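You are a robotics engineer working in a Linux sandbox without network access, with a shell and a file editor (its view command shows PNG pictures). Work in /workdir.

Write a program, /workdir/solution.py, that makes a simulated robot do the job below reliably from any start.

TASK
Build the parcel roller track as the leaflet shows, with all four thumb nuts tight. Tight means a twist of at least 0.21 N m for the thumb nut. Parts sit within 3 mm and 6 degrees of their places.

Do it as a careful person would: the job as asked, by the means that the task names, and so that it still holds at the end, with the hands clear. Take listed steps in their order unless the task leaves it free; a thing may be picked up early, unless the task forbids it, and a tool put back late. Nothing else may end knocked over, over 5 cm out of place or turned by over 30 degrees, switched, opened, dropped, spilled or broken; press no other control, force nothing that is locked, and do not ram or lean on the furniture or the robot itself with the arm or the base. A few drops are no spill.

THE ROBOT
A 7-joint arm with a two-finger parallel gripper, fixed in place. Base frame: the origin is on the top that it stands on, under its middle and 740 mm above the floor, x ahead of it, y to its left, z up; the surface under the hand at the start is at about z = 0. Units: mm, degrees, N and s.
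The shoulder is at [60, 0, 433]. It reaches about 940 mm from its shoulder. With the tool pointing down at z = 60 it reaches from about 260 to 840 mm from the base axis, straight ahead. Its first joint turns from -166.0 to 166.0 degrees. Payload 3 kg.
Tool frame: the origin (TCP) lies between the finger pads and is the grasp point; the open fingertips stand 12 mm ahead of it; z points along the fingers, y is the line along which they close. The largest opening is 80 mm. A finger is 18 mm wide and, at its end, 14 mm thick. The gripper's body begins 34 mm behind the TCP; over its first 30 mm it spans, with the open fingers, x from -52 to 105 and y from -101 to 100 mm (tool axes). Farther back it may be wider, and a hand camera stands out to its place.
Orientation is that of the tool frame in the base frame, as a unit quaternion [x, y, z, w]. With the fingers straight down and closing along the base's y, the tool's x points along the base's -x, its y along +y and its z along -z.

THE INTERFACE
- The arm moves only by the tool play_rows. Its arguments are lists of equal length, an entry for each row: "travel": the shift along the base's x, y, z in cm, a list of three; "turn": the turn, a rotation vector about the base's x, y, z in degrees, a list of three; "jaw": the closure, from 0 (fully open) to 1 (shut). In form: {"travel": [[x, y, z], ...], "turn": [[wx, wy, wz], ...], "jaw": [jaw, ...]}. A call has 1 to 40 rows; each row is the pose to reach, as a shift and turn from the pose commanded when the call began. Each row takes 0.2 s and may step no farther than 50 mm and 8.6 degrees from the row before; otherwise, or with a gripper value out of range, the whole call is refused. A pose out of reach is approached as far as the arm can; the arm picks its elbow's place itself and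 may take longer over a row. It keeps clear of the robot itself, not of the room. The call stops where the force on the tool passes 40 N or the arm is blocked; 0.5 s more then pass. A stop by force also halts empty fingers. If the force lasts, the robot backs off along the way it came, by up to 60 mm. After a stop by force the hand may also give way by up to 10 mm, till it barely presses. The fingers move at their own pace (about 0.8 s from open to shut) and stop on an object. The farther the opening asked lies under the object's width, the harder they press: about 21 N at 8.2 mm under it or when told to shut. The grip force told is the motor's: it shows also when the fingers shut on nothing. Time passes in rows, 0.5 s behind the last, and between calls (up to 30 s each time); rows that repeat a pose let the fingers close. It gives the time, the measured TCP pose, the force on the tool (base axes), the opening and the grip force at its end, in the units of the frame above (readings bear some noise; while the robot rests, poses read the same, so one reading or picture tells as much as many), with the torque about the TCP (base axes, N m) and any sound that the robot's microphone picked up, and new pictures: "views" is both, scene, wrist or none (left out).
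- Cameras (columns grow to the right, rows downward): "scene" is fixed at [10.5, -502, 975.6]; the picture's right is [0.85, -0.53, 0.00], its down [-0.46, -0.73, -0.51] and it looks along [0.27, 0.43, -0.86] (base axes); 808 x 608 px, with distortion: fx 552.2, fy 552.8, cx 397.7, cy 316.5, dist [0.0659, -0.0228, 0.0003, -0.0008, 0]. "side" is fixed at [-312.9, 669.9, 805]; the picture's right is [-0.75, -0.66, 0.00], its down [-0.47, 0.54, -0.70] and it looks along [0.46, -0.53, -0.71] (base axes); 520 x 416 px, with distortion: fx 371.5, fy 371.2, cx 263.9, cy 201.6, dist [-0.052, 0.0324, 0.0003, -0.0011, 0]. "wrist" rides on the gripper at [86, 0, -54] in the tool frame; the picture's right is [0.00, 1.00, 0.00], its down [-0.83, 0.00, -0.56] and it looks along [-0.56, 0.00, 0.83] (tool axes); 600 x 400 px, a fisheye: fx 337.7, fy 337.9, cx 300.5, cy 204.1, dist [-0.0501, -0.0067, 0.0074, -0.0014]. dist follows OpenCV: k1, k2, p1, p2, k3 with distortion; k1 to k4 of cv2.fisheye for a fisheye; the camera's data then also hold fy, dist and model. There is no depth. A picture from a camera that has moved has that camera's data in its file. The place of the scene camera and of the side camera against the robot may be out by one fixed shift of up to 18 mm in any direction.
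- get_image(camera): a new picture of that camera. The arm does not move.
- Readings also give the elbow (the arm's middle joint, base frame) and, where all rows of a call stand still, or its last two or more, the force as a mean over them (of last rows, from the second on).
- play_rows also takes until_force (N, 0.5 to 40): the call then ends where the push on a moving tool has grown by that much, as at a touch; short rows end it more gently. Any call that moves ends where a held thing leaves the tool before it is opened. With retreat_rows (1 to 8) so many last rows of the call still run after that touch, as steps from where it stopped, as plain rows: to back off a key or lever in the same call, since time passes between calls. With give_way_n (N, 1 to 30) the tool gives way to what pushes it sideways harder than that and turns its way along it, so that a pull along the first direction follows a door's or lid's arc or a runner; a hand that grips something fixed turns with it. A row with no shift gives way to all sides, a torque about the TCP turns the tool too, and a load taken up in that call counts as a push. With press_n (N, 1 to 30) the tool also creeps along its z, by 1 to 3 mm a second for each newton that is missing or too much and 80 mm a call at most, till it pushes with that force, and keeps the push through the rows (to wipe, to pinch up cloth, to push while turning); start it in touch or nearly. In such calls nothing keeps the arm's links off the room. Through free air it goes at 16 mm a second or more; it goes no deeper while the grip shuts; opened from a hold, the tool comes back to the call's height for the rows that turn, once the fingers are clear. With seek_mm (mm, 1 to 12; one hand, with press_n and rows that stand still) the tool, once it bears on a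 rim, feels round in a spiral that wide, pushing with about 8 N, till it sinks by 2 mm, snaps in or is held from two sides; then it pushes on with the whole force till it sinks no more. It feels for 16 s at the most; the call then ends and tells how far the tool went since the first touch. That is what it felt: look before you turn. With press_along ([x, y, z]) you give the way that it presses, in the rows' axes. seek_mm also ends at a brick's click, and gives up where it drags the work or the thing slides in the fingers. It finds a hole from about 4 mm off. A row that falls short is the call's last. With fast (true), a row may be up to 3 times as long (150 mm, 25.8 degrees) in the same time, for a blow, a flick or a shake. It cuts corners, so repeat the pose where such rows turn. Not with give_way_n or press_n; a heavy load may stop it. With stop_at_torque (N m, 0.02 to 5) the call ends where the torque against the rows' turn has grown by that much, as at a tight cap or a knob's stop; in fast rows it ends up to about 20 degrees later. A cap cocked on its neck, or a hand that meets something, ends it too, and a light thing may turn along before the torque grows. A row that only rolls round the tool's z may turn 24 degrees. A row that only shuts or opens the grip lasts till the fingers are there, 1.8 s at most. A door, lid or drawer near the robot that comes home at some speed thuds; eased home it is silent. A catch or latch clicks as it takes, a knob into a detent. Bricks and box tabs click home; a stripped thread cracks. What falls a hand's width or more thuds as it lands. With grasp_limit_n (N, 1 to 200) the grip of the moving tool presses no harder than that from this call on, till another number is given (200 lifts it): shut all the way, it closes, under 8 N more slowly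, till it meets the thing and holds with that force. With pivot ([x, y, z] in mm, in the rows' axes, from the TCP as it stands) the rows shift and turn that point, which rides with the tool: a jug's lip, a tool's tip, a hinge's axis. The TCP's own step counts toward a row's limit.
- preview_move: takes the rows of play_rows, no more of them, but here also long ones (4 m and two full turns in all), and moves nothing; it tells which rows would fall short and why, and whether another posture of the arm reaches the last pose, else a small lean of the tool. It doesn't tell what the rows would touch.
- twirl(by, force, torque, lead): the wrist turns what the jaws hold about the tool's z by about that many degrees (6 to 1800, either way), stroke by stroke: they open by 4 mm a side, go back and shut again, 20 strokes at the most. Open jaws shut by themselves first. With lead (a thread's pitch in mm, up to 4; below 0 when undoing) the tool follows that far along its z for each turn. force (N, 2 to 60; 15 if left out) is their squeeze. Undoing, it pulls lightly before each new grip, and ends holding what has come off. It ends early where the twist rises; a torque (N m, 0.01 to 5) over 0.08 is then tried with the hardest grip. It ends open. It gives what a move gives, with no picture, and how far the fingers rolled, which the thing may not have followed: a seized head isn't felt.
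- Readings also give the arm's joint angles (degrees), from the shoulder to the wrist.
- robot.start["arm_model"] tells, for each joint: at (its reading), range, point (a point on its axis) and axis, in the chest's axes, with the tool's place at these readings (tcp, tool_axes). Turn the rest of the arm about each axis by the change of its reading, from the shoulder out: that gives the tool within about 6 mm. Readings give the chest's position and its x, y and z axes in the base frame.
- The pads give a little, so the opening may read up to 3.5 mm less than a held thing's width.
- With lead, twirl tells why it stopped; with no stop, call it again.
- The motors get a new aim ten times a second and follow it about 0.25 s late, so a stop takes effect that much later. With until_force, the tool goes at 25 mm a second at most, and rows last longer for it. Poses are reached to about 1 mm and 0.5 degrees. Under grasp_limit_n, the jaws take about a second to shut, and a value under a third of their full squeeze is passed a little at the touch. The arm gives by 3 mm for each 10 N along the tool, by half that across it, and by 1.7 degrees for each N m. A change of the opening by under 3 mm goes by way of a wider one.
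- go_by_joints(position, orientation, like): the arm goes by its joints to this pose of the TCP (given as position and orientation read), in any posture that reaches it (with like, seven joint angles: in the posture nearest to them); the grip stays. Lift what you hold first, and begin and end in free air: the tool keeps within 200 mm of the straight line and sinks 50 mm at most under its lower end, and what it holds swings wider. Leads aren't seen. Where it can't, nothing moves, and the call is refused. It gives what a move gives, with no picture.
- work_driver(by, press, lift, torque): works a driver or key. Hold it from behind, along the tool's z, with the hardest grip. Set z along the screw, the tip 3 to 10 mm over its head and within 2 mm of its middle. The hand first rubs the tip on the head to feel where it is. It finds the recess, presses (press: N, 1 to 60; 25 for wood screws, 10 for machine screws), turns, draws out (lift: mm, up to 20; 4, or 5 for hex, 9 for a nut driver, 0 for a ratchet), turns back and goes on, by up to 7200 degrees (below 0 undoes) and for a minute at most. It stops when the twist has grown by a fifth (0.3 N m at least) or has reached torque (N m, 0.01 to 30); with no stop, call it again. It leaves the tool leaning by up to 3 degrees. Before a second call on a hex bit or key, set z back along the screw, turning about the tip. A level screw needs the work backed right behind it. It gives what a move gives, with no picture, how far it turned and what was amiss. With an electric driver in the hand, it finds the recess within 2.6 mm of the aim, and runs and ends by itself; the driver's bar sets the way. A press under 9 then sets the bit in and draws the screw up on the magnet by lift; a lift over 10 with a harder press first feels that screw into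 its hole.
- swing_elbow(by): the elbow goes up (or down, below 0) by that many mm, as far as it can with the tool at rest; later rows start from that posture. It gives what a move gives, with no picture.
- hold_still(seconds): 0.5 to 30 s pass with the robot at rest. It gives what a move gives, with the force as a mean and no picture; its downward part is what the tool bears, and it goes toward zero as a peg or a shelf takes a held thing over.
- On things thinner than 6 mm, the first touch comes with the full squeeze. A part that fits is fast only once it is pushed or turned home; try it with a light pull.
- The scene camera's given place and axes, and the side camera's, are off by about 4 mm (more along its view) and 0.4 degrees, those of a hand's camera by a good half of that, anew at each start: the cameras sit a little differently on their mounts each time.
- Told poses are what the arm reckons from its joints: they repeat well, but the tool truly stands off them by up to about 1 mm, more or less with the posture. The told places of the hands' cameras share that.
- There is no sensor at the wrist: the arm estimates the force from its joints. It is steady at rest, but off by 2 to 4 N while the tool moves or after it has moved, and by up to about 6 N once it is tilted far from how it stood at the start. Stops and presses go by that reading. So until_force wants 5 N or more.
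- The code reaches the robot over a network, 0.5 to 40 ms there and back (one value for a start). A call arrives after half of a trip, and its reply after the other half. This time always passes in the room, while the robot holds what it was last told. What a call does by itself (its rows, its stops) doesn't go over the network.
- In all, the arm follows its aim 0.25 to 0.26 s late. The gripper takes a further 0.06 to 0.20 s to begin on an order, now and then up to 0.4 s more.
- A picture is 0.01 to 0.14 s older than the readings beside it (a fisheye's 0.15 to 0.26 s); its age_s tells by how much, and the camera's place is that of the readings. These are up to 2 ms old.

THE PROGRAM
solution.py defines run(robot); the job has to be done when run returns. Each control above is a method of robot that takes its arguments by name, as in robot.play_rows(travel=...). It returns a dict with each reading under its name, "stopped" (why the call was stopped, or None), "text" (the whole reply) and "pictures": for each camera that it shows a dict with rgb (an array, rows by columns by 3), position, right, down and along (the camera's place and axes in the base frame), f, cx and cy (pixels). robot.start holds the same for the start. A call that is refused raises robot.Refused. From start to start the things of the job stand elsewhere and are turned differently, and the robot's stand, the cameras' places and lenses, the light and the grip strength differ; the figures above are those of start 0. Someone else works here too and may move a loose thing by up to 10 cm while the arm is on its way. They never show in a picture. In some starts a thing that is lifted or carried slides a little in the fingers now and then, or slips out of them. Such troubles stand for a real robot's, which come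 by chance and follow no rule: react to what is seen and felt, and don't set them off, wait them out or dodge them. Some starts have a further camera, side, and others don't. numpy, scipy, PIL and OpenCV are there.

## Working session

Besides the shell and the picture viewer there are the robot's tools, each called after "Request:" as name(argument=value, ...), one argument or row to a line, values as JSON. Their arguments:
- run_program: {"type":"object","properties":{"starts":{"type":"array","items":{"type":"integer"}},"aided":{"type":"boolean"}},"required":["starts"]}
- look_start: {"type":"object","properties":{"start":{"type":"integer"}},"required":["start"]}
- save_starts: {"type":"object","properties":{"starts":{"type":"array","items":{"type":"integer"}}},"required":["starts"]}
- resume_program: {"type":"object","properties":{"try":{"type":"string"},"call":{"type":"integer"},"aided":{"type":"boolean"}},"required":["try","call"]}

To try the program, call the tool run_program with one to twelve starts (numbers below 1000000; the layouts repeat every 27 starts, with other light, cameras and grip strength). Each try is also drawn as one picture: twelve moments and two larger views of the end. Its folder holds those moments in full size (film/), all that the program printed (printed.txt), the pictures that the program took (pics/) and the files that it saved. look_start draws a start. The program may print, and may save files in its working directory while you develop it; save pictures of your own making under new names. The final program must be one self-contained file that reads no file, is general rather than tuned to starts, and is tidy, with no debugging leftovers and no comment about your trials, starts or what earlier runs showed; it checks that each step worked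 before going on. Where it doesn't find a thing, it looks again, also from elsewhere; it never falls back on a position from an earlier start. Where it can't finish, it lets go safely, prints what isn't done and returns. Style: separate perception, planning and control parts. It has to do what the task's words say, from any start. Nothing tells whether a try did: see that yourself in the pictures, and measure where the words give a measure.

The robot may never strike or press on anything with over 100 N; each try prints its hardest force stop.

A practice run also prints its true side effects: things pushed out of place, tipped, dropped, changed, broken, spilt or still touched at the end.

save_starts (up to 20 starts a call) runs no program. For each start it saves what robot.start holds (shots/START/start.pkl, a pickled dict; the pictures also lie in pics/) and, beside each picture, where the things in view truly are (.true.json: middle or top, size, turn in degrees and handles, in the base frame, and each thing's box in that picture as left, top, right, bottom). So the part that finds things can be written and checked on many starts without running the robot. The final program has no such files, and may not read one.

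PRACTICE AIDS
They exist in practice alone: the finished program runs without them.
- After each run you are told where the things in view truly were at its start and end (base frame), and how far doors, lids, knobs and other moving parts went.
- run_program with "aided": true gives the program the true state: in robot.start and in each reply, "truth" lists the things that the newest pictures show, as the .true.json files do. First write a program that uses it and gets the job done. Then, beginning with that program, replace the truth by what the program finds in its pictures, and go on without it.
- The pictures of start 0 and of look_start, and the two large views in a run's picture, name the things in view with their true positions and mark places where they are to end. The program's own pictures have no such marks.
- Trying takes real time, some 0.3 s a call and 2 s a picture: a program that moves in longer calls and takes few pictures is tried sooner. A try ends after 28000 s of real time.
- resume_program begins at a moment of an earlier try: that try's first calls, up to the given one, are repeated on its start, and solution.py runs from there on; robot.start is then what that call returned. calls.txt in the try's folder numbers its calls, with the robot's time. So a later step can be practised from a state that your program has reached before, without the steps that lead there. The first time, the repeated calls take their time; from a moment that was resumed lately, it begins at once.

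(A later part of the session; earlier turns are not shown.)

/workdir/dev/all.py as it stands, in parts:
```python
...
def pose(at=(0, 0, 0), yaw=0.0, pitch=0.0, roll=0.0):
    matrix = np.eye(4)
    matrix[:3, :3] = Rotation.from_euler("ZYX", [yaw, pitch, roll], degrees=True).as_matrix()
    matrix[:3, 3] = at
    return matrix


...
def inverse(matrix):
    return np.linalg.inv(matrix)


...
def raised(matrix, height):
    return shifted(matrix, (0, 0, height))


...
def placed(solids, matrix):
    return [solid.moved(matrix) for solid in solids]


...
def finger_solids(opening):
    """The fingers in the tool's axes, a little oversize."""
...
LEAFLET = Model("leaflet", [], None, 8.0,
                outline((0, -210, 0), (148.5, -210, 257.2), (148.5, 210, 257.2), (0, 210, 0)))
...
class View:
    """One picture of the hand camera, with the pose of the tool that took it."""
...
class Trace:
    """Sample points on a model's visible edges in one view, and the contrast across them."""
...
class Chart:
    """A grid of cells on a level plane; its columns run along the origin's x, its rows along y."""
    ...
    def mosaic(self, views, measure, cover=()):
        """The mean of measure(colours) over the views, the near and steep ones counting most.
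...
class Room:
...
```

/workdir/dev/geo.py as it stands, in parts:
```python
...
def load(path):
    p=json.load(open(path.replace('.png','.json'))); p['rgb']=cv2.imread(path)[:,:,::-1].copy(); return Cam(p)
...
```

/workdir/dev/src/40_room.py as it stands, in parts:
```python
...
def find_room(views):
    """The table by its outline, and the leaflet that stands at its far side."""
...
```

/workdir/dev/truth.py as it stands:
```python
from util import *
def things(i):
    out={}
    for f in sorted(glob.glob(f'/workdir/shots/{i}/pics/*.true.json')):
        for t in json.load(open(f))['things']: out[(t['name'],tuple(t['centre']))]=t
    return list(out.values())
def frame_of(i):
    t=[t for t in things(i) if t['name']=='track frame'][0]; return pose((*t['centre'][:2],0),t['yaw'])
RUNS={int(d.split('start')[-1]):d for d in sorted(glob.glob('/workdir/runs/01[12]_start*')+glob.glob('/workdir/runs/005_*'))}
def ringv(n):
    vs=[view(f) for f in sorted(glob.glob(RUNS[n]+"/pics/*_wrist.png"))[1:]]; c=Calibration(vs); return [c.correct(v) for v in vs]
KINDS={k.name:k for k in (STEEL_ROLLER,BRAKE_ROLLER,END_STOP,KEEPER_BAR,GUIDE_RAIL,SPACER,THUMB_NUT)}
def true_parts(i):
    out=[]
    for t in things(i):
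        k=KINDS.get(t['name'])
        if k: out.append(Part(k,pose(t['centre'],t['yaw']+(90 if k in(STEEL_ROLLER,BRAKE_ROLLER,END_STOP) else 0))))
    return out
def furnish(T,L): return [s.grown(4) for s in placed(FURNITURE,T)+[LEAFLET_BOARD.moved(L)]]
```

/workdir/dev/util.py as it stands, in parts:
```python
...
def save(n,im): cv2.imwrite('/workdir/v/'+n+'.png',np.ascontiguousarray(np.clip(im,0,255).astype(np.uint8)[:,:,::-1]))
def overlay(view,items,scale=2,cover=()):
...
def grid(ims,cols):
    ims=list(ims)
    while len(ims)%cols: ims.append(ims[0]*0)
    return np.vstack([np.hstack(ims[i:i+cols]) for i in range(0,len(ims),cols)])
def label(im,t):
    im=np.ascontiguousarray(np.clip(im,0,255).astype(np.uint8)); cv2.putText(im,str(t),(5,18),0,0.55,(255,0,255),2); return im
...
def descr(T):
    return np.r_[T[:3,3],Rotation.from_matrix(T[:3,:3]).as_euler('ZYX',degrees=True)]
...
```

Request:
run_program(
  starts=[72,73,74,75,76,77,78,79,80],
)

```text
start 72: the program ran to its end; ended at 49 s after 33 calls; force stops 0; side effects: none; picture: runs/033_start72/film.png
truly, at the start (base frame, mm): track frame middle [309.0, 239.0, 45.0], turned -94.0 degrees; steel roller middle [133.0, 441.0, 15.0], turned -160.0 degrees; steel roller middle [260.0, 550.0, 23.0], turned 0.0 degrees; steel roller middle [310.0, 550.0, 23.0], turned 0.0 degrees; steel roller middle [360.0, 550.0, 23.0], turned 0.0 degrees; brake roller middle [460.0, 550.0, 23.0], turned 0.0 degrees; steel roller middle [410.0, 550.0, 23.0], turned 0.0 degrees; brake roller middle [591.0, 567.0, 19.0], turned 115.0 degrees; end stop middle [335.0, 690.0, 33.0], turned -90.0 degrees; keeper bar middle [370.0, 8.0, 20.0], turned 0.0 degrees; guide rail middle [370.0, -76.0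, 24.0], turned 0.0 degrees; keeper bar middle [370.0, -34.0, 20.0], turned 0.0 degrees; guide rail middle [370.0, -118.0, 24.0], turned 0.0 degrees; spacer middle [510.0, -260.0, 10.0], turned -49.0 degrees; spacer middle [375.0, -188.0, 18.0], turned 42.0 degrees; spacer middle [184.0, -205.0, 10.0], turned -4.0 degrees
truly, at the end (base frame, mm): track frame middle [309.0, 239.0, 45.0], turned -94.0 degrees; steel roller middle [133.0, 441.0, 15.0], turned -160.0 degrees; steel roller middle [260.0, 550.0, 23.0], turned 0.0 degrees; steel roller middle [310.0, 550.0, 23.0], turned 0.0 degrees; steel roller middle [360.0, 550.0, 23.0], turned 0.0 degrees; brake roller middle [460.0, 550.0, 23.0], turned 0.0 degrees; steel roller middle [410.0, 550.0, 23.0], turned 0.0 degrees; brake roller middle [591.0, 567.0, 19.0], turned 115.0 degrees; end stop middle [335.0, 690.0, 33.0], turned -90.0 degrees; keeper bar middle [370.0, 8.0, 20.0], turned 0.0 degrees; guide rail middle [370.0, -76.0, 24.0], turned 0.0 degrees; keeper bar middle [370.0, -34.0, 20.0], turned 0.0 degrees; guide rail middle [370.0, -118.0, 24.0], turned 0.0 degrees; spacer middle [510.0, -260.0, 10.0], turned -49.0 degrees; spacer middle [375.0, -188.0, 18.0], turned 42.0 degrees; spacer middle [184.0, -205.0, 10.0], turned -4.0 degrees

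start 73: the program ran to its end; ended at 46 s after 31 calls; force stops 0; side effects: none; picture: runs/033_start73/film.png
truly, at the start (base frame, mm): track frame middle [356.0, 258.0, 45.0], turned -85.0 degrees; steel roller middle [76.0, 566.0, 15.0], turned 2.0 degrees; steel roller middle [214.0, 419.0, 15.0], turned -173.0 degrees; steel roller middle [310.0, 550.0, 23.0], turned 0.0 degrees; steel roller middle [360.0, 550.0, 23.0], turned 0.0 degrees; brake roller middle [460.0, 550.0, 23.0], turned 0.0 degrees; steel roller middle [410.0, 550.0, 23.0], turned 0.0 degrees; brake roller middle [610.0, 555.0, 15.0], turned -5.0 degrees; end stop middle [335.0, 690.0, 33.0], turned -90.0 degrees; keeper bar middle [370.0, 8.0, 20.0], turned 0.0 degrees; guide rail middle [370.0, -76.0, 24.0], turned 0.0 degrees; keeper bar middle [370.0, -34.0, 20.0], turned 0.0 degrees; guide rail middle [370.0, -118.0, 24.0], turned 0.0 degrees; spacer middle [283.0, -288.0, 10.0], turned -33.0 degrees; spacer middle [597.0, -108.0, 10.0], turned 178.0 degrees; spacer middle [576.0, -293.0, 10.0], turned -116.0 degrees
truly, at the end (base frame, mm): track frame middle [356.0, 258.0, 45.0], turned -85.0 degrees; steel roller middle [76.0, 566.0, 15.0], turned 2.0 degrees; steel roller middle [214.0, 419.0, 15.0], turned -173.0 degrees; steel roller middle [310.0, 550.0, 23.0], turned 0.0 degrees; steel roller middle [360.0, 550.0, 23.0], turned 0.0 degrees; brake roller middle [460.0, 550.0, 23.0], turned 0.0 degrees; steel roller middle [410.0, 550.0, 23.0], turned 0.0 degrees; brake roller middle [610.0, 555.0, 15.0], turned -5.0 degrees; end stop middle [335.0, 690.0, 33.0], turned -90.0 degrees; keeper bar middle [370.0, 8.0, 20.0], turned 0.0 degrees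; guide rail middle [370.0, -76.0, 24.0], turned 0.0 degrees; keeper bar middle [370.0, -34.0, 20.0], turned 0.0 degrees; guide rail middle [370.0, -118.0, 24.0], turned 0.0 degrees; spacer middle [283.0, -288.0, 10.0], turned -33.0 degrees; spacer middle [597.0, -108.0, 10.0], turned 178.0 degrees; spacer middle [576.0, -293.0, 10.0], turned -116.0 degrees

start 74: the program ran to its end; ended at 52 s after 35 calls; force stops 0; side effects: none; picture: runs/033_start74/film.png
truly, at the start (base frame, mm): track frame middle [380.0, -40.0, 45.0], turned -132.0 degrees; steel roller middle [537.0, 240.0, 23.0], turned -45.0 degrees; steel roller middle [256.0, 173.0, 15.0], turned -24.0 degrees; steel roller middle [415.0, 259.0, 15.0], turned -44.0 degrees; steel roller middle [870.0, 201.0, 15.0], turned 32.0 degrees; brake roller middle [714.0, 63.0, 23.0], turned -45.0 degrees; steel roller middle [824.0, -34.0, 15.0], turned -174.0 degrees; brake roller middle [750.0, 28.0, 23.0], turned -45.0 degrees; end stop middle [725.0, 251.0, 33.0], turned -135.0 degrees; keeper bar middle [267.0, -256.0, 20.0], turned -45.0 degrees; guide rail middle [207.0, -321.0, 24.0], turned -45.0 degrees; keeper bar middle [237.0, -285.0, 20.0], turned -46.0 degrees; guide rail middle [173.0, -353.0, 24.0], turned -47.0 degrees; spacer middle [-48.0, -247.0, 10.0], turned 89.0 degrees; spacer middle [121.0, -510.0, 10.0], turned 156.0 degrees; spacer middle [165.0, -555.0, 10.0], turned -43.0 degrees
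truly, at the end (base frame, mm): track frame middle [380.0, -40.0, 45.0], turned -132.0 degrees; steel roller middle [537.0, 240.0, 23.0], turned -45.0 degrees; steel roller middle [256.0, 173.0, 15.0], turned -24.0 degrees; steel roller middle [415.0, 259.0, 15.0], turned -44.0 degrees; steel roller middle [870.0, 201.0, 15.0], turned 32.0 degrees; brake roller middle [714.0, 63.0, 23.0], turned -45.0 degrees; steel roller middle [824.0, -34.0, 15.0], turned -174.0 degrees; brake roller middle [750.0, 28.0, 23.0], turned -45.0 degrees; end stop middle [725.0, 251.0, 33.0], turned -135.0 degrees; keeper bar middle [267.0, -256.0, 20.0], turned -45.0 degrees; guide rail middle [207.0, -321.0, 24.0], turned -45.0 degrees; keeper bar middle [237.0, -285.0, 20.0], turned -46.0 degrees; guide rail middle [173.0, -353.0, 24.0], turned -47.0 degrees; spacer middle [-48.0, -247.0, 10.0], turned 89.0 degrees; spacer middle [121.0, -510.0, 10.0], turned 156.0 degrees; spacer middle [165.0, -555.0, 10.0], turned -43.0 degrees

start 75: the program ran to its end; ended at 44 s after 32 calls; force stops 0; side effects: none; picture: runs/033_start75/film.png
truly, at the start (base frame, mm): track frame middle [333.0, 203.0, 45.0], turned -101.0 degrees; steel roller middle [145.0, 495.0, 20.0], turned 74.0 degrees; steel roller middle [148.0, 668.0, 15.0], turned -170.0 degrees; steel roller middle [310.0, 500.0, 23.0], turned 0.0 degrees; steel roller middle [360.0, 515.0, 23.0], turned -1.0 degrees; brake roller middle [460.0, 500.0, 23.0], turned 0.0 degrees; steel roller middle [410.0, 500.0, 23.0], turned 0.0 degrees; brake roller middle [606.0, 555.0, 15.0], turned 24.0 degrees; end stop middle [335.0, 640.0, 33.0], turned -90.0 degrees; keeper bar middle [370.0,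 -42.0, 20.0], turned 0.0 degrees; guide rail middle [370.0, -126.0, 24.0], turned 0.0 degrees; keeper bar middle [370.0, -84.0, 20.0], turned 0.0 degrees; guide rail middle [367.0, -178.0, 24.0], turned -1.0 degrees; spacer middle [346.0, -249.0, 18.0], turned -43.0 degrees; spacer middle [173.0, -248.0, 10.0], turned -52.0 degrees; spacer middle [584.0, -167.0, 10.0], turned 42.0 degrees
truly, at the end (base frame, mm): track frame middle [333.0, 203.0, 45.0], turned -101.0 degrees; steel roller middle [145.0, 495.0, 20.0], turned 74.0 degrees; steel roller middle [148.0, 668.0, 15.0], turned -170.0 degrees; steel roller middle [310.0, 500.0, 23.0], turned 0.0 degrees; steel roller middle [360.0, 515.0, 23.0], turned -1.0 degrees; brake roller middle [460.0, 500.0, 23.0], turned 0.0 degrees; steel roller middle [410.0, 500.0, 23.0], turned 0.0 degrees; brake roller middle [606.0, 555.0, 15.0], turned 24.0 degrees; end stop middle [335.0, 640.0, 33.0], turned -90.0 degrees; keeper bar middle [370.0, -42.0, 20.0], turned 0.0 degrees; guide rail middle [370.0, -126.0, 24.0], turned 0.0 degrees; keeper bar middle [370.0, -84.0, 20.0], turned 0.0 degrees; guide rail middle [367.0, -178.0, 24.0], turned -1.0 degrees; spacer middle [346.0, -249.0, 18.0], turned -43.0 degrees; spacer middle [173.0, -248.0, 10.0], turned -52.0 degrees; spacer middle [584.0, -167.0, 10.0], turned 42.0 degrees

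start 76: the program ran to its end; ended at 48 s after 31 calls; force stops 0; side effects: none; picture: runs/033_start76/film.png
truly, at the start (base frame, mm): track frame middle [301.0, 261.0, 45.0], turned -90.0 degrees; steel roller middle [194.0, 668.0, 19.0], turned 15.0 degrees; steel roller middle [260.0, 565.0, 23.0], turned 0.0 degrees; steel roller middle [124.0, 379.0, 15.0], turned 129.0 degrees; steel roller middle [360.0, 550.0, 23.0], turned 0.0 degrees; brake roller middle [460.0, 550.0, 23.0], turned 0.0 degrees; steel roller middle [410.0, 550.0, 23.0], turned 0.0 degrees; brake roller middle [510.0, 550.0, 23.0], turned 0.0 degrees; end stop middle [335.0, 690.0, 33.0], turned -90.0 degrees; keeper bar middle [370.0, 8.0, 20.0], turned 0.0 degrees; guide rail middle [370.0, -76.0, 24.0], turned 0.0 degrees; keeper bar middle [370.0, -34.0, 20.0], turned 0.0 degrees; guide rail middle [370.0, -118.0, 24.0], turned 0.0 degrees; spacer middle [112.0, -149.0, 10.0], turned -21.0 degrees; spacer middle [158.0, -211.0, 10.0], turned 34.0 degrees; spacer middle [167.0, -279.0, 10.0], turned 30.0 degrees
truly, at the end (base frame, mm): track frame middle [301.0, 261.0, 45.0], turned -90.0 degrees; steel roller middle [194.0, 668.0, 19.0], turned 15.0 degrees; steel roller middle [260.0, 565.0, 23.0], turned 0.0 degrees; steel roller middle [124.0, 379.0, 15.0], turned 129.0 degrees; steel roller middle [360.0, 550.0, 23.0], turned 0.0 degrees; brake roller middle [460.0, 550.0, 23.0], turned 0.0 degrees; steel roller middle [410.0, 550.0, 23.0], turned 0.0 degrees; brake roller middle [510.0, 550.0, 23.0], turned 0.0 degrees; end stop middle [335.0, 690.0, 33.0], turned -90.0 degrees; keeper bar middle [370.0, 8.0, 20.0], turned 0.0 degrees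; guide rail middle [370.0, -76.0, 24.0], turned 0.0 degrees; keeper bar middle [370.0, -34.0, 20.0], turned 0.0 degrees; guide rail middle [370.0, -118.0, 24.0], turned 0.0 degrees; spacer middle [112.0, -149.0, 10.0], turned -21.0 degrees; spacer middle [158.0, -211.0, 10.0], turned 34.0 degrees; spacer middle [167.0, -279.0, 10.0], turned 30.0 degrees

start 77: the program ran to its end; ended at 52 s after 35 calls; force stops 0; side effects: none; picture: runs/033_start77/film.png
truly, at the start (base frame, mm): track frame middle [302.0, 268.0, 45.0], turned -88.0 degrees; steel roller middle [-12.0, 644.0, 15.0], turned -33.0 degrees; steel roller middle [109.0, 540.0, 15.0], turned 18.0 degrees; steel roller middle [260.0, 600.0, 23.0], turned 0.0 degrees; steel roller middle [310.0, 600.0, 23.0], turned 0.0 degrees; brake roller middle [410.0, 600.0, 23.0], turned 0.0 degrees; steel roller middle [360.0, 600.0, 23.0], turned 0.0 degrees; brake roller middle [547.0, 594.0, 19.0], turned -86.0 degrees; end stop middle [285.0, 740.0, 33.0], turned -90.0 degrees; keeper bar middle [320.0, 58.0, 20.0], turned 0.0 degrees; guide rail middle [319.0, -27.0, 24.0], turned 0.0 degrees; keeper bar middle [320.0, 16.0, 20.0], turned 0.0 degrees; guide rail middle [362.0, -140.0, 14.0], turned -178.0 degrees; spacer middle [216.0, -221.0, 8.0], turned -7.0 degrees; spacer middle [273.0, -248.0, 10.0], turned 166.0 degrees; spacer middle [339.0, -270.0, 10.0], turned -61.0 degrees
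truly, at the end (base frame, mm): track frame middle [302.0, 268.0, 45.0], turned -88.0 degrees; steel roller middle [-12.0, 644.0, 15.0], turned -33.0 degrees; steel roller middle [109.0, 540.0, 15.0], turned 18.0 degrees; steel roller middle [260.0, 600.0, 23.0], turned 0.0 degrees; steel roller middle [310.0, 600.0, 23.0], turned 0.0 degrees; brake roller middle [410.0, 600.0, 23.0], turned 0.0 degrees; steel roller middle [360.0, 600.0, 23.0], turned 0.0 degrees; brake roller middle [547.0, 594.0, 19.0], turned -86.0 degrees; end stop middle [285.0, 740.0, 33.0], turned -90.0 degrees; keeper bar middle [320.0, 58.0, 20.0], turned 0.0 degrees; guide rail middle [319.0, -27.0, 24.0], turned 0.0 degrees; keeper bar middle [320.0, 16.0, 20.0], turned 0.0 degrees; guide rail middle [362.0, -140.0, 14.0], turned -178.0 degrees; spacer middle [216.0, -221.0, 8.0], turned -7.0 degrees; spacer middle [273.0, -248.0, 10.0], turned 166.0 degrees; spacer middle [339.0, -270.0, 10.0], turned -61.0 degrees

start 78: the program ran to its end; ended at 46 s after 31 calls; force stops 0; side effects: none; picture: runs/033_start78/film.png
truly, at the start (base frame, mm): track frame middle [339.0, 345.0, 45.0], turned -86.0 degrees; steel roller middle [89.0, 594.0, 15.0], turned 109.0 degrees; steel roller middle [122.0, 404.0, 15.0], turned 172.0 degrees; steel roller middle [310.0, 650.0, 23.0], turned 0.0 degrees; steel roller middle [360.0, 650.0, 23.0], turned 0.0 degrees; brake roller middle [460.0, 650.0, 23.0], turned 0.0 degrees; steel roller middle [410.0, 650.0, 23.0], turned 0.0 degrees; brake roller middle [550.0, 656.0, 15.0], turned -1.0 degrees; end stop middle [335.0, 790.0, 33.0], turned -90.0 degrees; keeper bar middle [370.0, 108.0, 20.0], turned 0.0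 degrees; guide rail middle [374.0, 15.0, 24.0], turned 0.0 degrees; keeper bar middle [366.0, 57.0, 20.0], turned -2.0 degrees; guide rail middle [432.0, -29.0, 24.0], turned 3.0 degrees; spacer middle [241.0, -225.0, 10.0], turned -54.0 degrees; spacer middle [299.0, -190.0, 10.0], turned -96.0 degrees; spacer middle [259.0, -144.0, 18.0], turned 42.0 degrees
truly, at the end (base frame, mm): track frame middle [339.0, 345.0, 45.0], turned -86.0 degrees; steel roller middle [89.0, 594.0, 15.0], turned 109.0 degrees; steel roller middle [122.0, 404.0, 15.0], turned 172.0 degrees; steel roller middle [310.0, 650.0, 23.0], turned 0.0 degrees; steel roller middle [360.0, 650.0, 23.0], turned 0.0 degrees; brake roller middle [460.0, 650.0, 23.0], turned 0.0 degrees; steel roller middle [410.0, 650.0, 23.0], turned 0.0 degrees; brake roller middle [550.0, 656.0, 15.0], turned -1.0 degrees; end stop middle [335.0, 790.0, 33.0], turned -90.0 degrees; keeper bar middle [370.0, 108.0, 20.0], turned 0.0 degrees; guide rail middle [374.0, 15.0, 24.0], turned 0.0 degrees; keeper bar middle [366.0, 57.0, 20.0], turned -2.0 degrees; guide rail middle [432.0, -29.0, 24.0], turned 3.0 degrees; spacer middle [241.0, -225.0, 10.0], turned -54.0 degrees; spacer middle [299.0, -190.0, 10.0], turned -96.0 degrees; spacer middle [259.0, -144.0, 18.0], turned 42.0 degrees

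start 79: the program ran to its end; ended at 44 s after 32 calls; force stops 0; side effects: none; picture: runs/033_start79/film.png
truly, at the start (base frame, mm): track frame middle [347.0, 256.0, 45.0], turned -102.0 degrees; steel roller middle [32.0, 503.0, 15.0], turned -92.0 degrees; steel roller middle [260.0, 550.0, 23.0], turned 0.0 degrees; steel roller middle [208.0, 777.0, 15.0], turned 103.0 degrees; steel roller middle [360.0, 550.0, 23.0], turned 0.0 degrees; brake roller middle [460.0, 550.0, 23.0], turned 0.0 degrees; steel roller middle [575.0, 641.0, 15.0], turned 5.0 degrees; brake roller middle [510.0, 563.0, 23.0], turned 0.0 degrees; end stop middle [335.0, 690.0, 33.0], turned -90.0 degrees; keeper bar middle [370.0, 8.0, 20.0], turned 0.0 degrees; guide rail middle [370.0, -76.0, 24.0], turned 0.0 degrees; keeper bar middle [370.0, -34.0, 20.0], turned 0.0 degrees; guide rail middle [410.0, -127.0, 24.0], turned 175.0 degrees; spacer middle [446.0, -239.0, 18.0], turned -145.0 degrees; spacer middle [483.0, -285.0, 10.0], turned 131.0 degrees; spacer middle [274.0, -186.0, 18.0], turned -127.0 degrees
truly, at the end (base frame, mm): track frame middle [347.0, 256.0, 45.0], turned -102.0 degrees; steel roller middle [32.0, 503.0, 15.0], turned -92.0 degrees; steel roller middle [260.0, 550.0, 23.0], turned 0.0 degrees; steel roller middle [208.0, 777.0, 15.0], turned 103.0 degrees; steel roller middle [360.0, 550.0, 23.0], turned 0.0 degrees; brake roller middle [460.0, 550.0, 23.0], turned 0.0 degrees; steel roller middle [575.0, 641.0, 15.0], turned 5.0 degrees; brake roller middle [510.0, 563.0, 23.0], turned 0.0 degrees; end stop middle [335.0, 690.0, 33.0], turned -90.0 degrees; keeper bar middle [370.0, 8.0, 20.0], turned 0.0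 degrees; guide rail middle [370.0, -76.0, 24.0], turned 0.0 degrees; keeper bar middle [370.0, -34.0, 20.0], turned 0.0 degrees; guide rail middle [410.0, -127.0, 24.0], turned 175.0 degrees; spacer middle [446.0, -239.0, 18.0], turned -145.0 degrees; spacer middle [483.0, -285.0, 10.0], turned 131.0 degrees; spacer middle [274.0, -186.0, 18.0], turned -127.0 degrees

start 80: the program ran to its end; ended at 42 s after 32 calls; force stops 0; side effects: none; picture: runs/033_start80/film.png
truly, at the start (base frame, mm): track frame middle [333.0, 36.0, 45.0], turned -88.0 degrees; steel roller middle [210.0, 350.0, 23.0], turned 0.0 degrees; steel roller middle [260.0, 350.0, 23.0], turned 0.0 degrees; steel roller middle [310.0, 350.0, 23.0], turned 0.0 degrees; steel roller middle [360.0, 350.0, 23.0], turned 0.0 degrees; brake roller middle [460.0, 350.0, 23.0], turned 0.0 degrees; steel roller middle [34.0, 314.0, 15.0], turned 15.0 degrees; brake roller middle [615.0, 370.0, 15.0], turned 22.0 degrees; end stop middle [335.0, 490.0, 33.0], turned -90.0 degrees; keeper bar middle [370.0, -192.0, 20.0], turned 0.0 degrees; guide rail middle [370.0, -276.0, 24.0], turned 0.0 degrees; keeper bar middle [370.0, -234.0, 20.0], turned 0.0 degrees; guide rail middle [411.0, -348.0, 15.0], turned 0.0 degrees; spacer middle [108.0, -450.0, 10.0], turned -80.0 degrees; spacer middle [290.0, -519.0, 10.0], turned 35.0 degrees; spacer middle [498.0, -388.0, 10.0], turned 74.0 degrees
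truly, at the end (base frame, mm): track frame middle [333.0, 36.0, 45.0], turned -88.0 degrees; steel roller middle [210.0, 350.0, 23.0], turned 0.0 degrees; steel roller middle [260.0, 350.0, 23.0], turned 0.0 degrees; steel roller middle [310.0, 350.0, 23.0], turned 0.0 degrees; steel roller middle [360.0, 350.0, 23.0], turned 0.0 degrees; brake roller middle [460.0, 350.0, 23.0], turned 0.0 degrees; steel roller middle [34.0, 314.0, 15.0], turned 15.0 degrees; brake roller middle [615.0, 370.0, 15.0], turned 22.0 degrees; end stop middle [335.0, 490.0, 33.0], turned -90.0 degrees; keeper bar middle [370.0, -192.0, 20.0], turned 0.0 degrees; guide rail middle [370.0, -276.0, 24.0], turned 0.0 degrees; keeper bar middle [370.0, -234.0, 20.0], turned 0.0 degrees; guide rail middle [411.0, -348.0, 15.0], turned 0.0 degrees; spacer middle [108.0, -450.0, 10.0], turned -80.0 degrees; spacer middle [290.0, -519.0, 10.0], turned 35.0 degrees; spacer middle [498.0, -388.0, 10.0], turned 74.0 degrees
```

```bash
cd /workdir/dev; cat >> truth.py <<'E'
SURV={int(d.split('start')[-1]):d for d in sorted(glob.glob('/workdir/runs/03[123]_start*'))}
def survey(n):
    d=pickle.load(open(SURV[n]+'/survey.pkl','rb')); vs=[]
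    for x in d['views']:
        v=View.__new__(View); v.__dict__.update(x); v.image=np.float32(v.image)*d['gain']; v.cover=placed(finger_solids(80),v.tool); vs.append(v)
    return Room(d['table'],d['leaflet']),vs
E
cat > t16.py <<'E'
from truth import *
import sys
ims=[]
for n in map(int,sys.argv[1:]):
    room,vs=survey(n)
    ch=Chart(raised(room.table,18),(400,600),2); m,seen=ch.mosaic(vs,lambda c:c,room.cover)
    ims.append(label(m,f'{n} ({n%27})'))
save('a',grid(ims,5))
E
python3 t16.py 54 56 58 59 61 63 65 66 67 71 74 77 78 79 80
```

```text
(no output)
```

View /workdir/v/a.png

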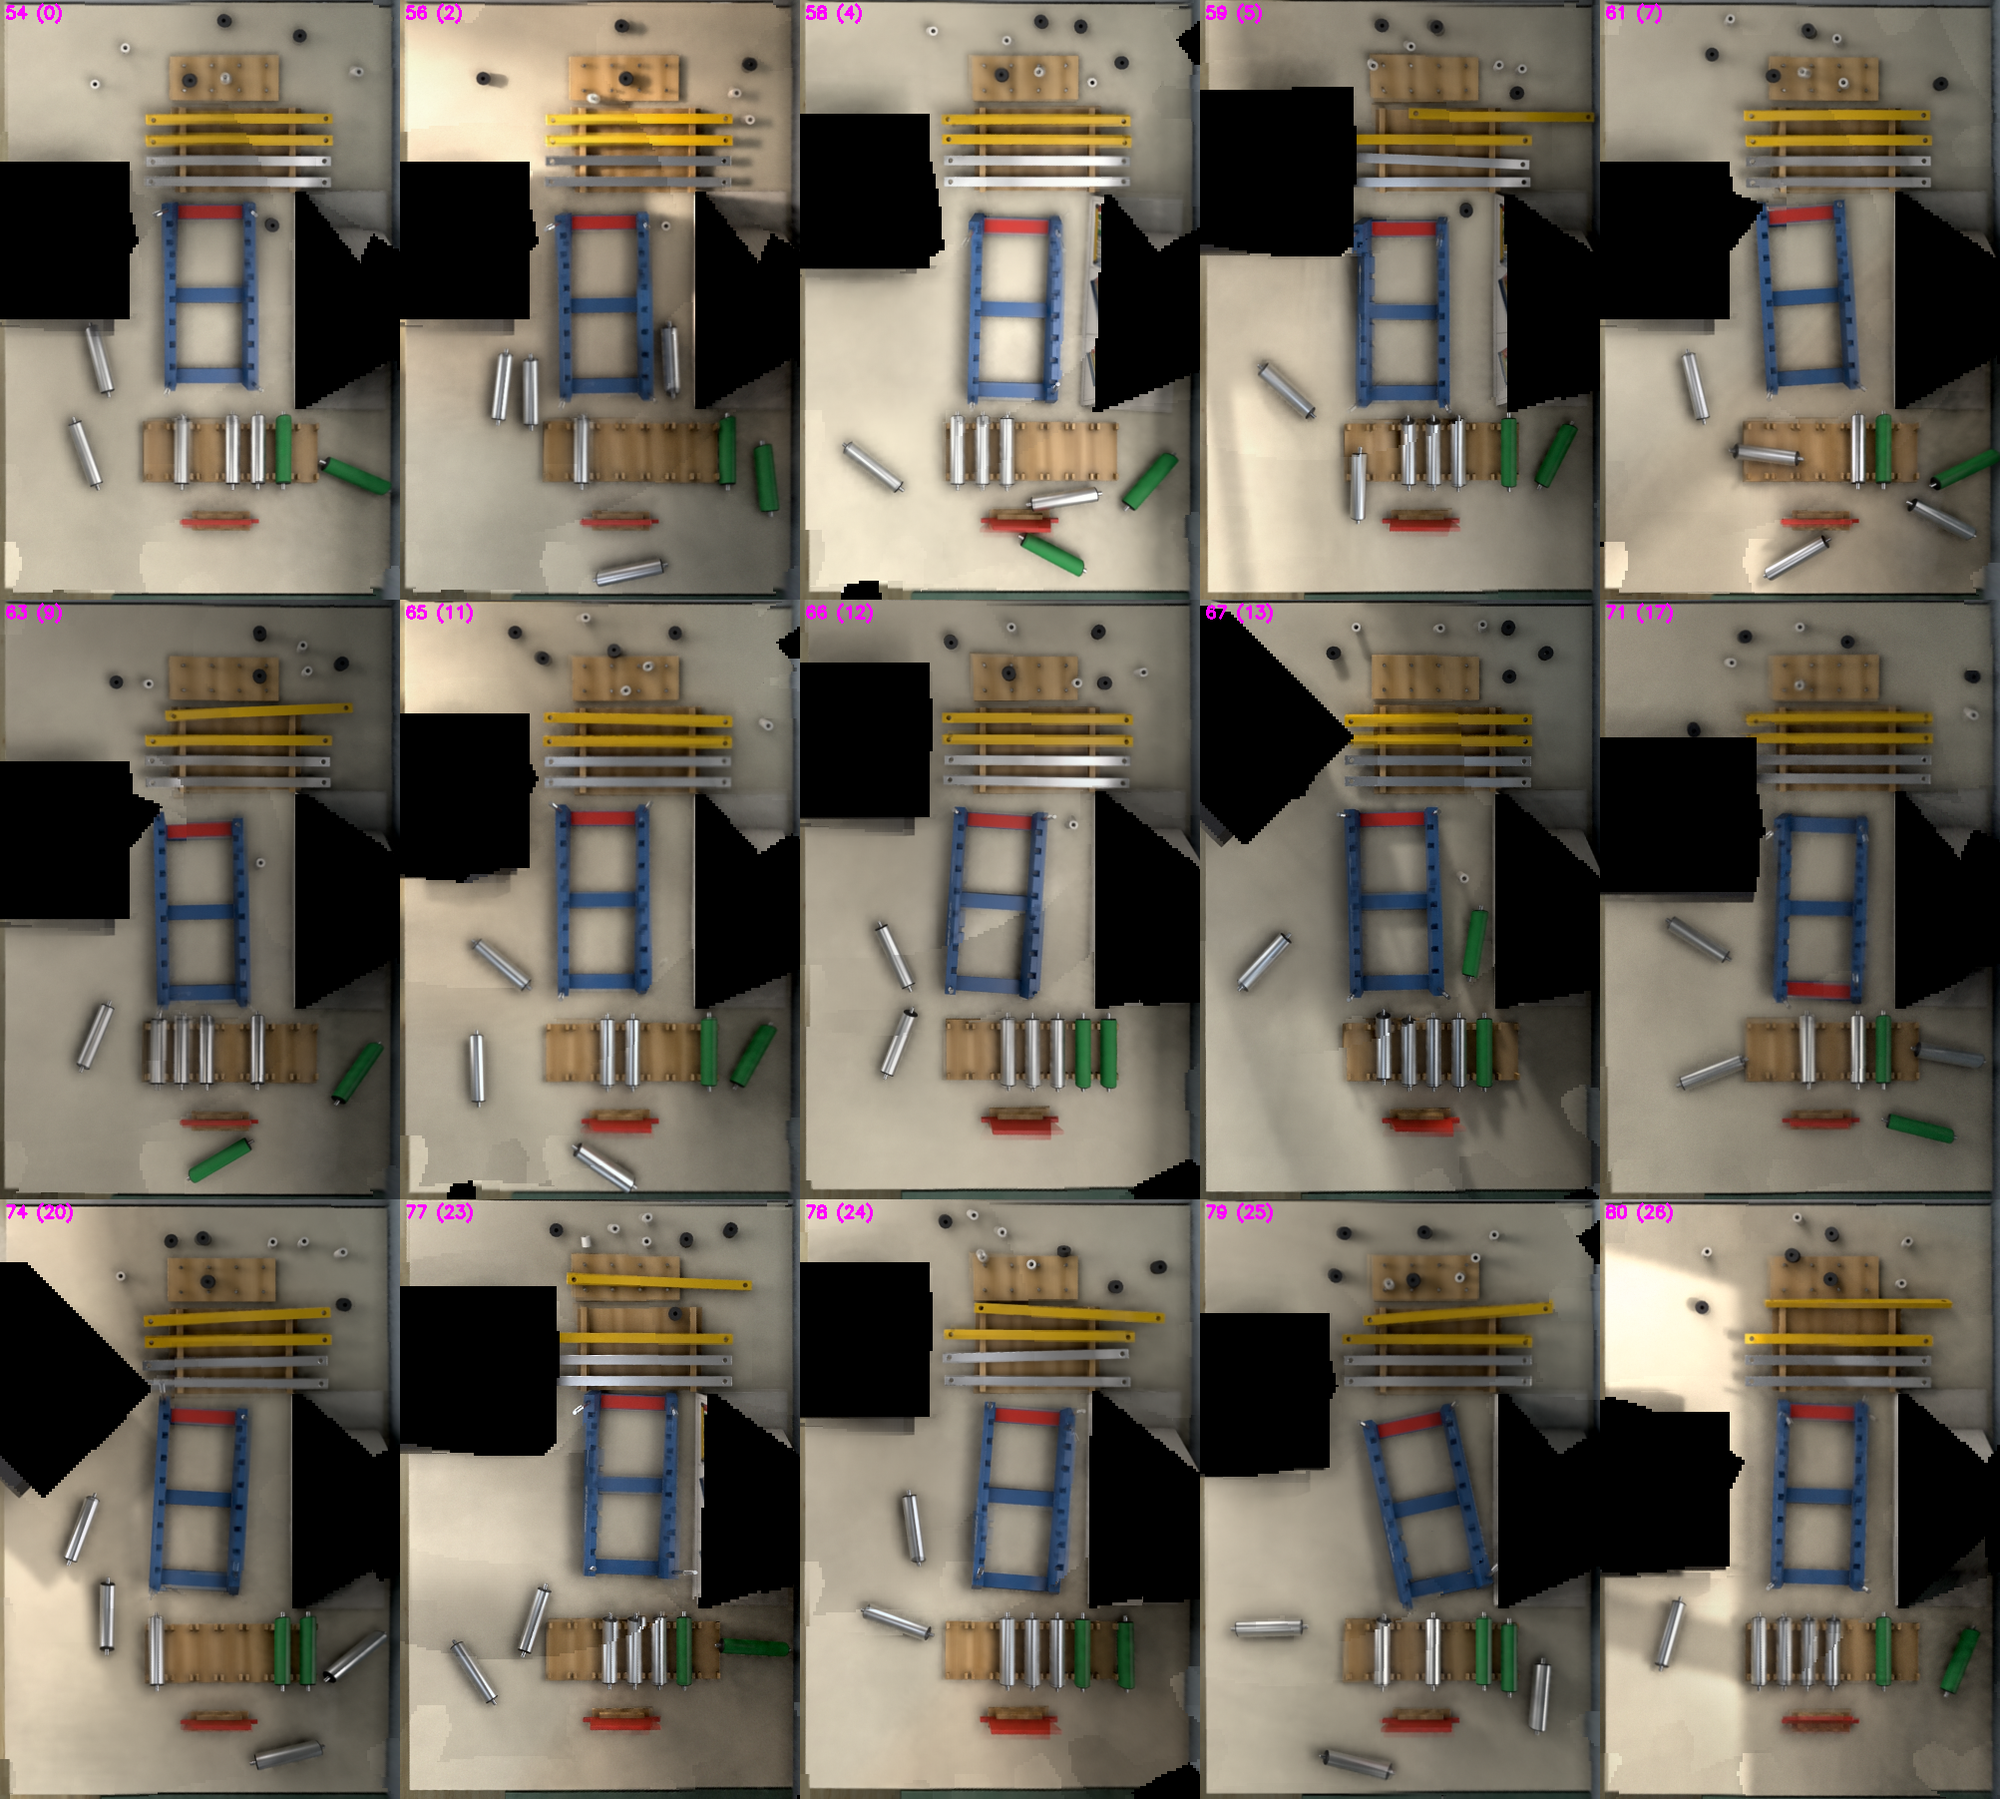

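```bash
cd /workdir/dev
cat > t17.py <<'E'
from truth import *
def true_table(n):
    e=[t for t in things(n%27) if t['name']=='end stop'][0]; return pose((*e['centre'][:2],0),e['yaw']+90)@pose((-45,-440,0))
if __name__=='__main__':
  for n in SURV:
    room,vs=survey(n); T=true_table(n); d=lambda W: descr(inverse(T)@W)
    t0=time.time(); r2=find_room(vs)
    print(n,d(room.table)[[0,1,3]].round(1),d(r2.table)[[0,1,3]].round(1),d(room.leaflet)[:5].round(1),d(r2.leaflet)[:5].round(1),round(time.time()-t0,1))
E
python3 t17.py
```

```text
54 [ 3.8 -4.7 -0. ] [ 4.1 -5.1 -0. ] [196.8  -5.1   5.6   0.   -0.3] [197.   -5.1   5.3  -0.   -0.3] 3.3
55 [ 4.1 -8.  -0.1] [ 3.7 -5.6 -0.1] [195.6  -4.8   6.3   0.    0.1] [196.   -4.9   6.1   0.    0.1] 3.2
56 [ 3.8 -4.9 -0.1] [ 3.9 -5.2 -0.1] [195.6  -5.7   6.5  -0.    0.1] [196.6  -5.6   5.2  -0.1  -0.2] 3.3
57 [ 4.  -5.7  0. ] [ 3.9 -5.4  0. ] [196.2  -5.2   5.9   0.2   0.3] [197.3  -5.    4.9   0.1   0.4] 3.2
58 [ 4.3 -4.5  0. ] [ 3.9 -4.9  0.1] [198.4  -0.2   0.3   2.5  -1.6] [176.2  -2.8   1.8   2.6   1.4] 3.3
59 [ 3.9 -5.2  0.2] [ 4.2 -5.1  0.1] [213.1   0.7   1.   -0.1   0.2] [196.8  -4.3   5.1   0.1   0.4] 3.4
60 [ 4.7 -8.  -0.2] [ 4.4 -7.9 -0.2] [195.2  -5.5   3.6  -0.   -0.2] [195.1  -5.5   5.7   0.1   0.3] 2.8
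61 [ 3.9 -4.1  0.1] [ 4.  -4.6  0. ] [195.4  -4.3   7.4   0.1   0.2] [196.5  -4.5   5.4  -0.1   0.1] 3.3
62 [ 3.6 -4.2  0.1] [ 4.2 -5.   0.1] [195.3  -4.3   7.1   0.2   0.9] [196.2  -4.3   5.1   0.1   0.3] 3.3
63 [ 4.5 -5.3 -0.1] [ 4.5 -5.1 -0.1] [196.6  -5.7   5.7   0.2   0.1] [196.8  -5.5   6.4   0.    0.1] 3.4
64 [ 3.9 -4.9  0. ] [ 4.1 -5.   0.1] [195.8  -4.7   6.2   0.1   0. ] [196.4  -4.7   5.8   0.1  -0.1] 3.3
65 [ 3.9 -6.4  0.1] [ 3.9 -5.5  0. ] [196.6  -5.3   5.6   0.1  -0. ] [196.8  -4.9   5.5   0.    1. ] 3.3
66 [ 4.  -4.9 -0. ] [ 4.1 -5.1 -0. ] [196.   -5.6   5.9   0.    0.5] [196.7  -5.3   5.3  -0.1  -0. ] 3.4
67 [ 3.  -6.6  0. ] [ 4.2 -6.5 -0.1] [196.   -6.7   6.2  -0.    0.2] [196.7  -6.1   5.4  -0.2   0.2] 3.4
68 [ 3.9 -5.1  0. ] [ 4.1 -5.   0. ] [196.6  -5.5   5.9   0.1   0.2] [196.9  -4.9   5.5  -0.1   0.7] 3.3
69 [ 4.4 -5.7 -0. ] [ 4.5 -5.5  0. ] [197.3  -5.3   4.7   0.1  -0.1] [197.4  -5.3   4.7   0.1  -0.1] 3.3
70 [ 4.7 -5.8 -0.2] [ 4.8 -6.1 -0.1] [196.3  -6.5   6.5   0.    0.5] [196.8  -6.    6.2  -0.1   0.7] 3.3
71 [ 2.9 -4.5  0. ] [ 4.  -5.1 -0. ] [195.2  -5.4   6.8   0.1   0.5] [196.   -5.3   5.9   0.    0.4] 3.3
72 [ 3.5 -4.9  0.1] [ 3.9 -5.2  0. ] [174.3  -6.8   0.8   0.6   0.9] [175.5  -6.4   1.    0.3   0.9] 3.4
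73 [ 4.3 -6.8 -0. ] [ 4.6 -6.6 -0. ] [197.1  -5.9   5.    0.   -0.1] [197.5  -5.4   4.6  -0.1   0.9] 3.5
74 [ 7.4 -9.9  0. ] [ 6.8 -6.2 -0. ] [195.   -7.1   6.5   0.    0.4] [195.2  -6.7   6.6  -0.2   0.8] 3.5
75 [ 4.9 -5.2 -0.2] [ 4.8 -5.5 -0.1] [197.   -5.8   3.6   0.   -0.8] [196.8  -5.5   6.5  -0.2   0.6] 3.5
76 [ 9.2 -7.8 -0. ] [ 9.5 -8.8  0.1] [193.4 -11.2   2.9   0.3  -2.2] [191.6  -9.2   6.2  -0.7   0.4] 3.5
77 [ 1.1 -4.9 -0. ] [ 4.1 -5.5 -0.2] [205.2  -4.7   2.4   1.9  -0.2] [195.6  -5.7   7.1   0.    1. ] 3.5
78 [ 4.7 -5.4 -0.2] [ 4.2 -5.8 -0.1] [184.4  -7.6   6.    0.6   0.6] [185.3  -6.9   5.1   0.3   0.5] 3.4
79 [ 3.8 -5.6  0. ] [ 4.  -5.4 -0. ] [197.2  -5.3   4.8   0.1  -0.4] [197.2  -5.    5.3  -0.1   0.3] 3.5
80 [ 4.4 -5.9 -0.1] [ 4.8 -6.6 -0.1] [197.9  -6.    4.   -0.1  -0.8] [197.9  -5.6   4.7  -0.2   0.1] 3.5
```

```bash
cd /workdir/dev; cat > t18.py <<'E'
from t17 import *
ims=[]
for n in (58,72,78):
    room,vs=survey(n); T=true_table(n); L=T@pose((196.5,-5,5.5))
    best=sorted(vs,key=lambda v:-len(Trace(v,LEAFLET,L,2).points))[:3]
    ims+=[label(overlay(v,[(LEAFLET,L)],1),n) for v in best]
save('a',grid(ims,3))
E
python3 t18.py
```

```text
(no output)
```

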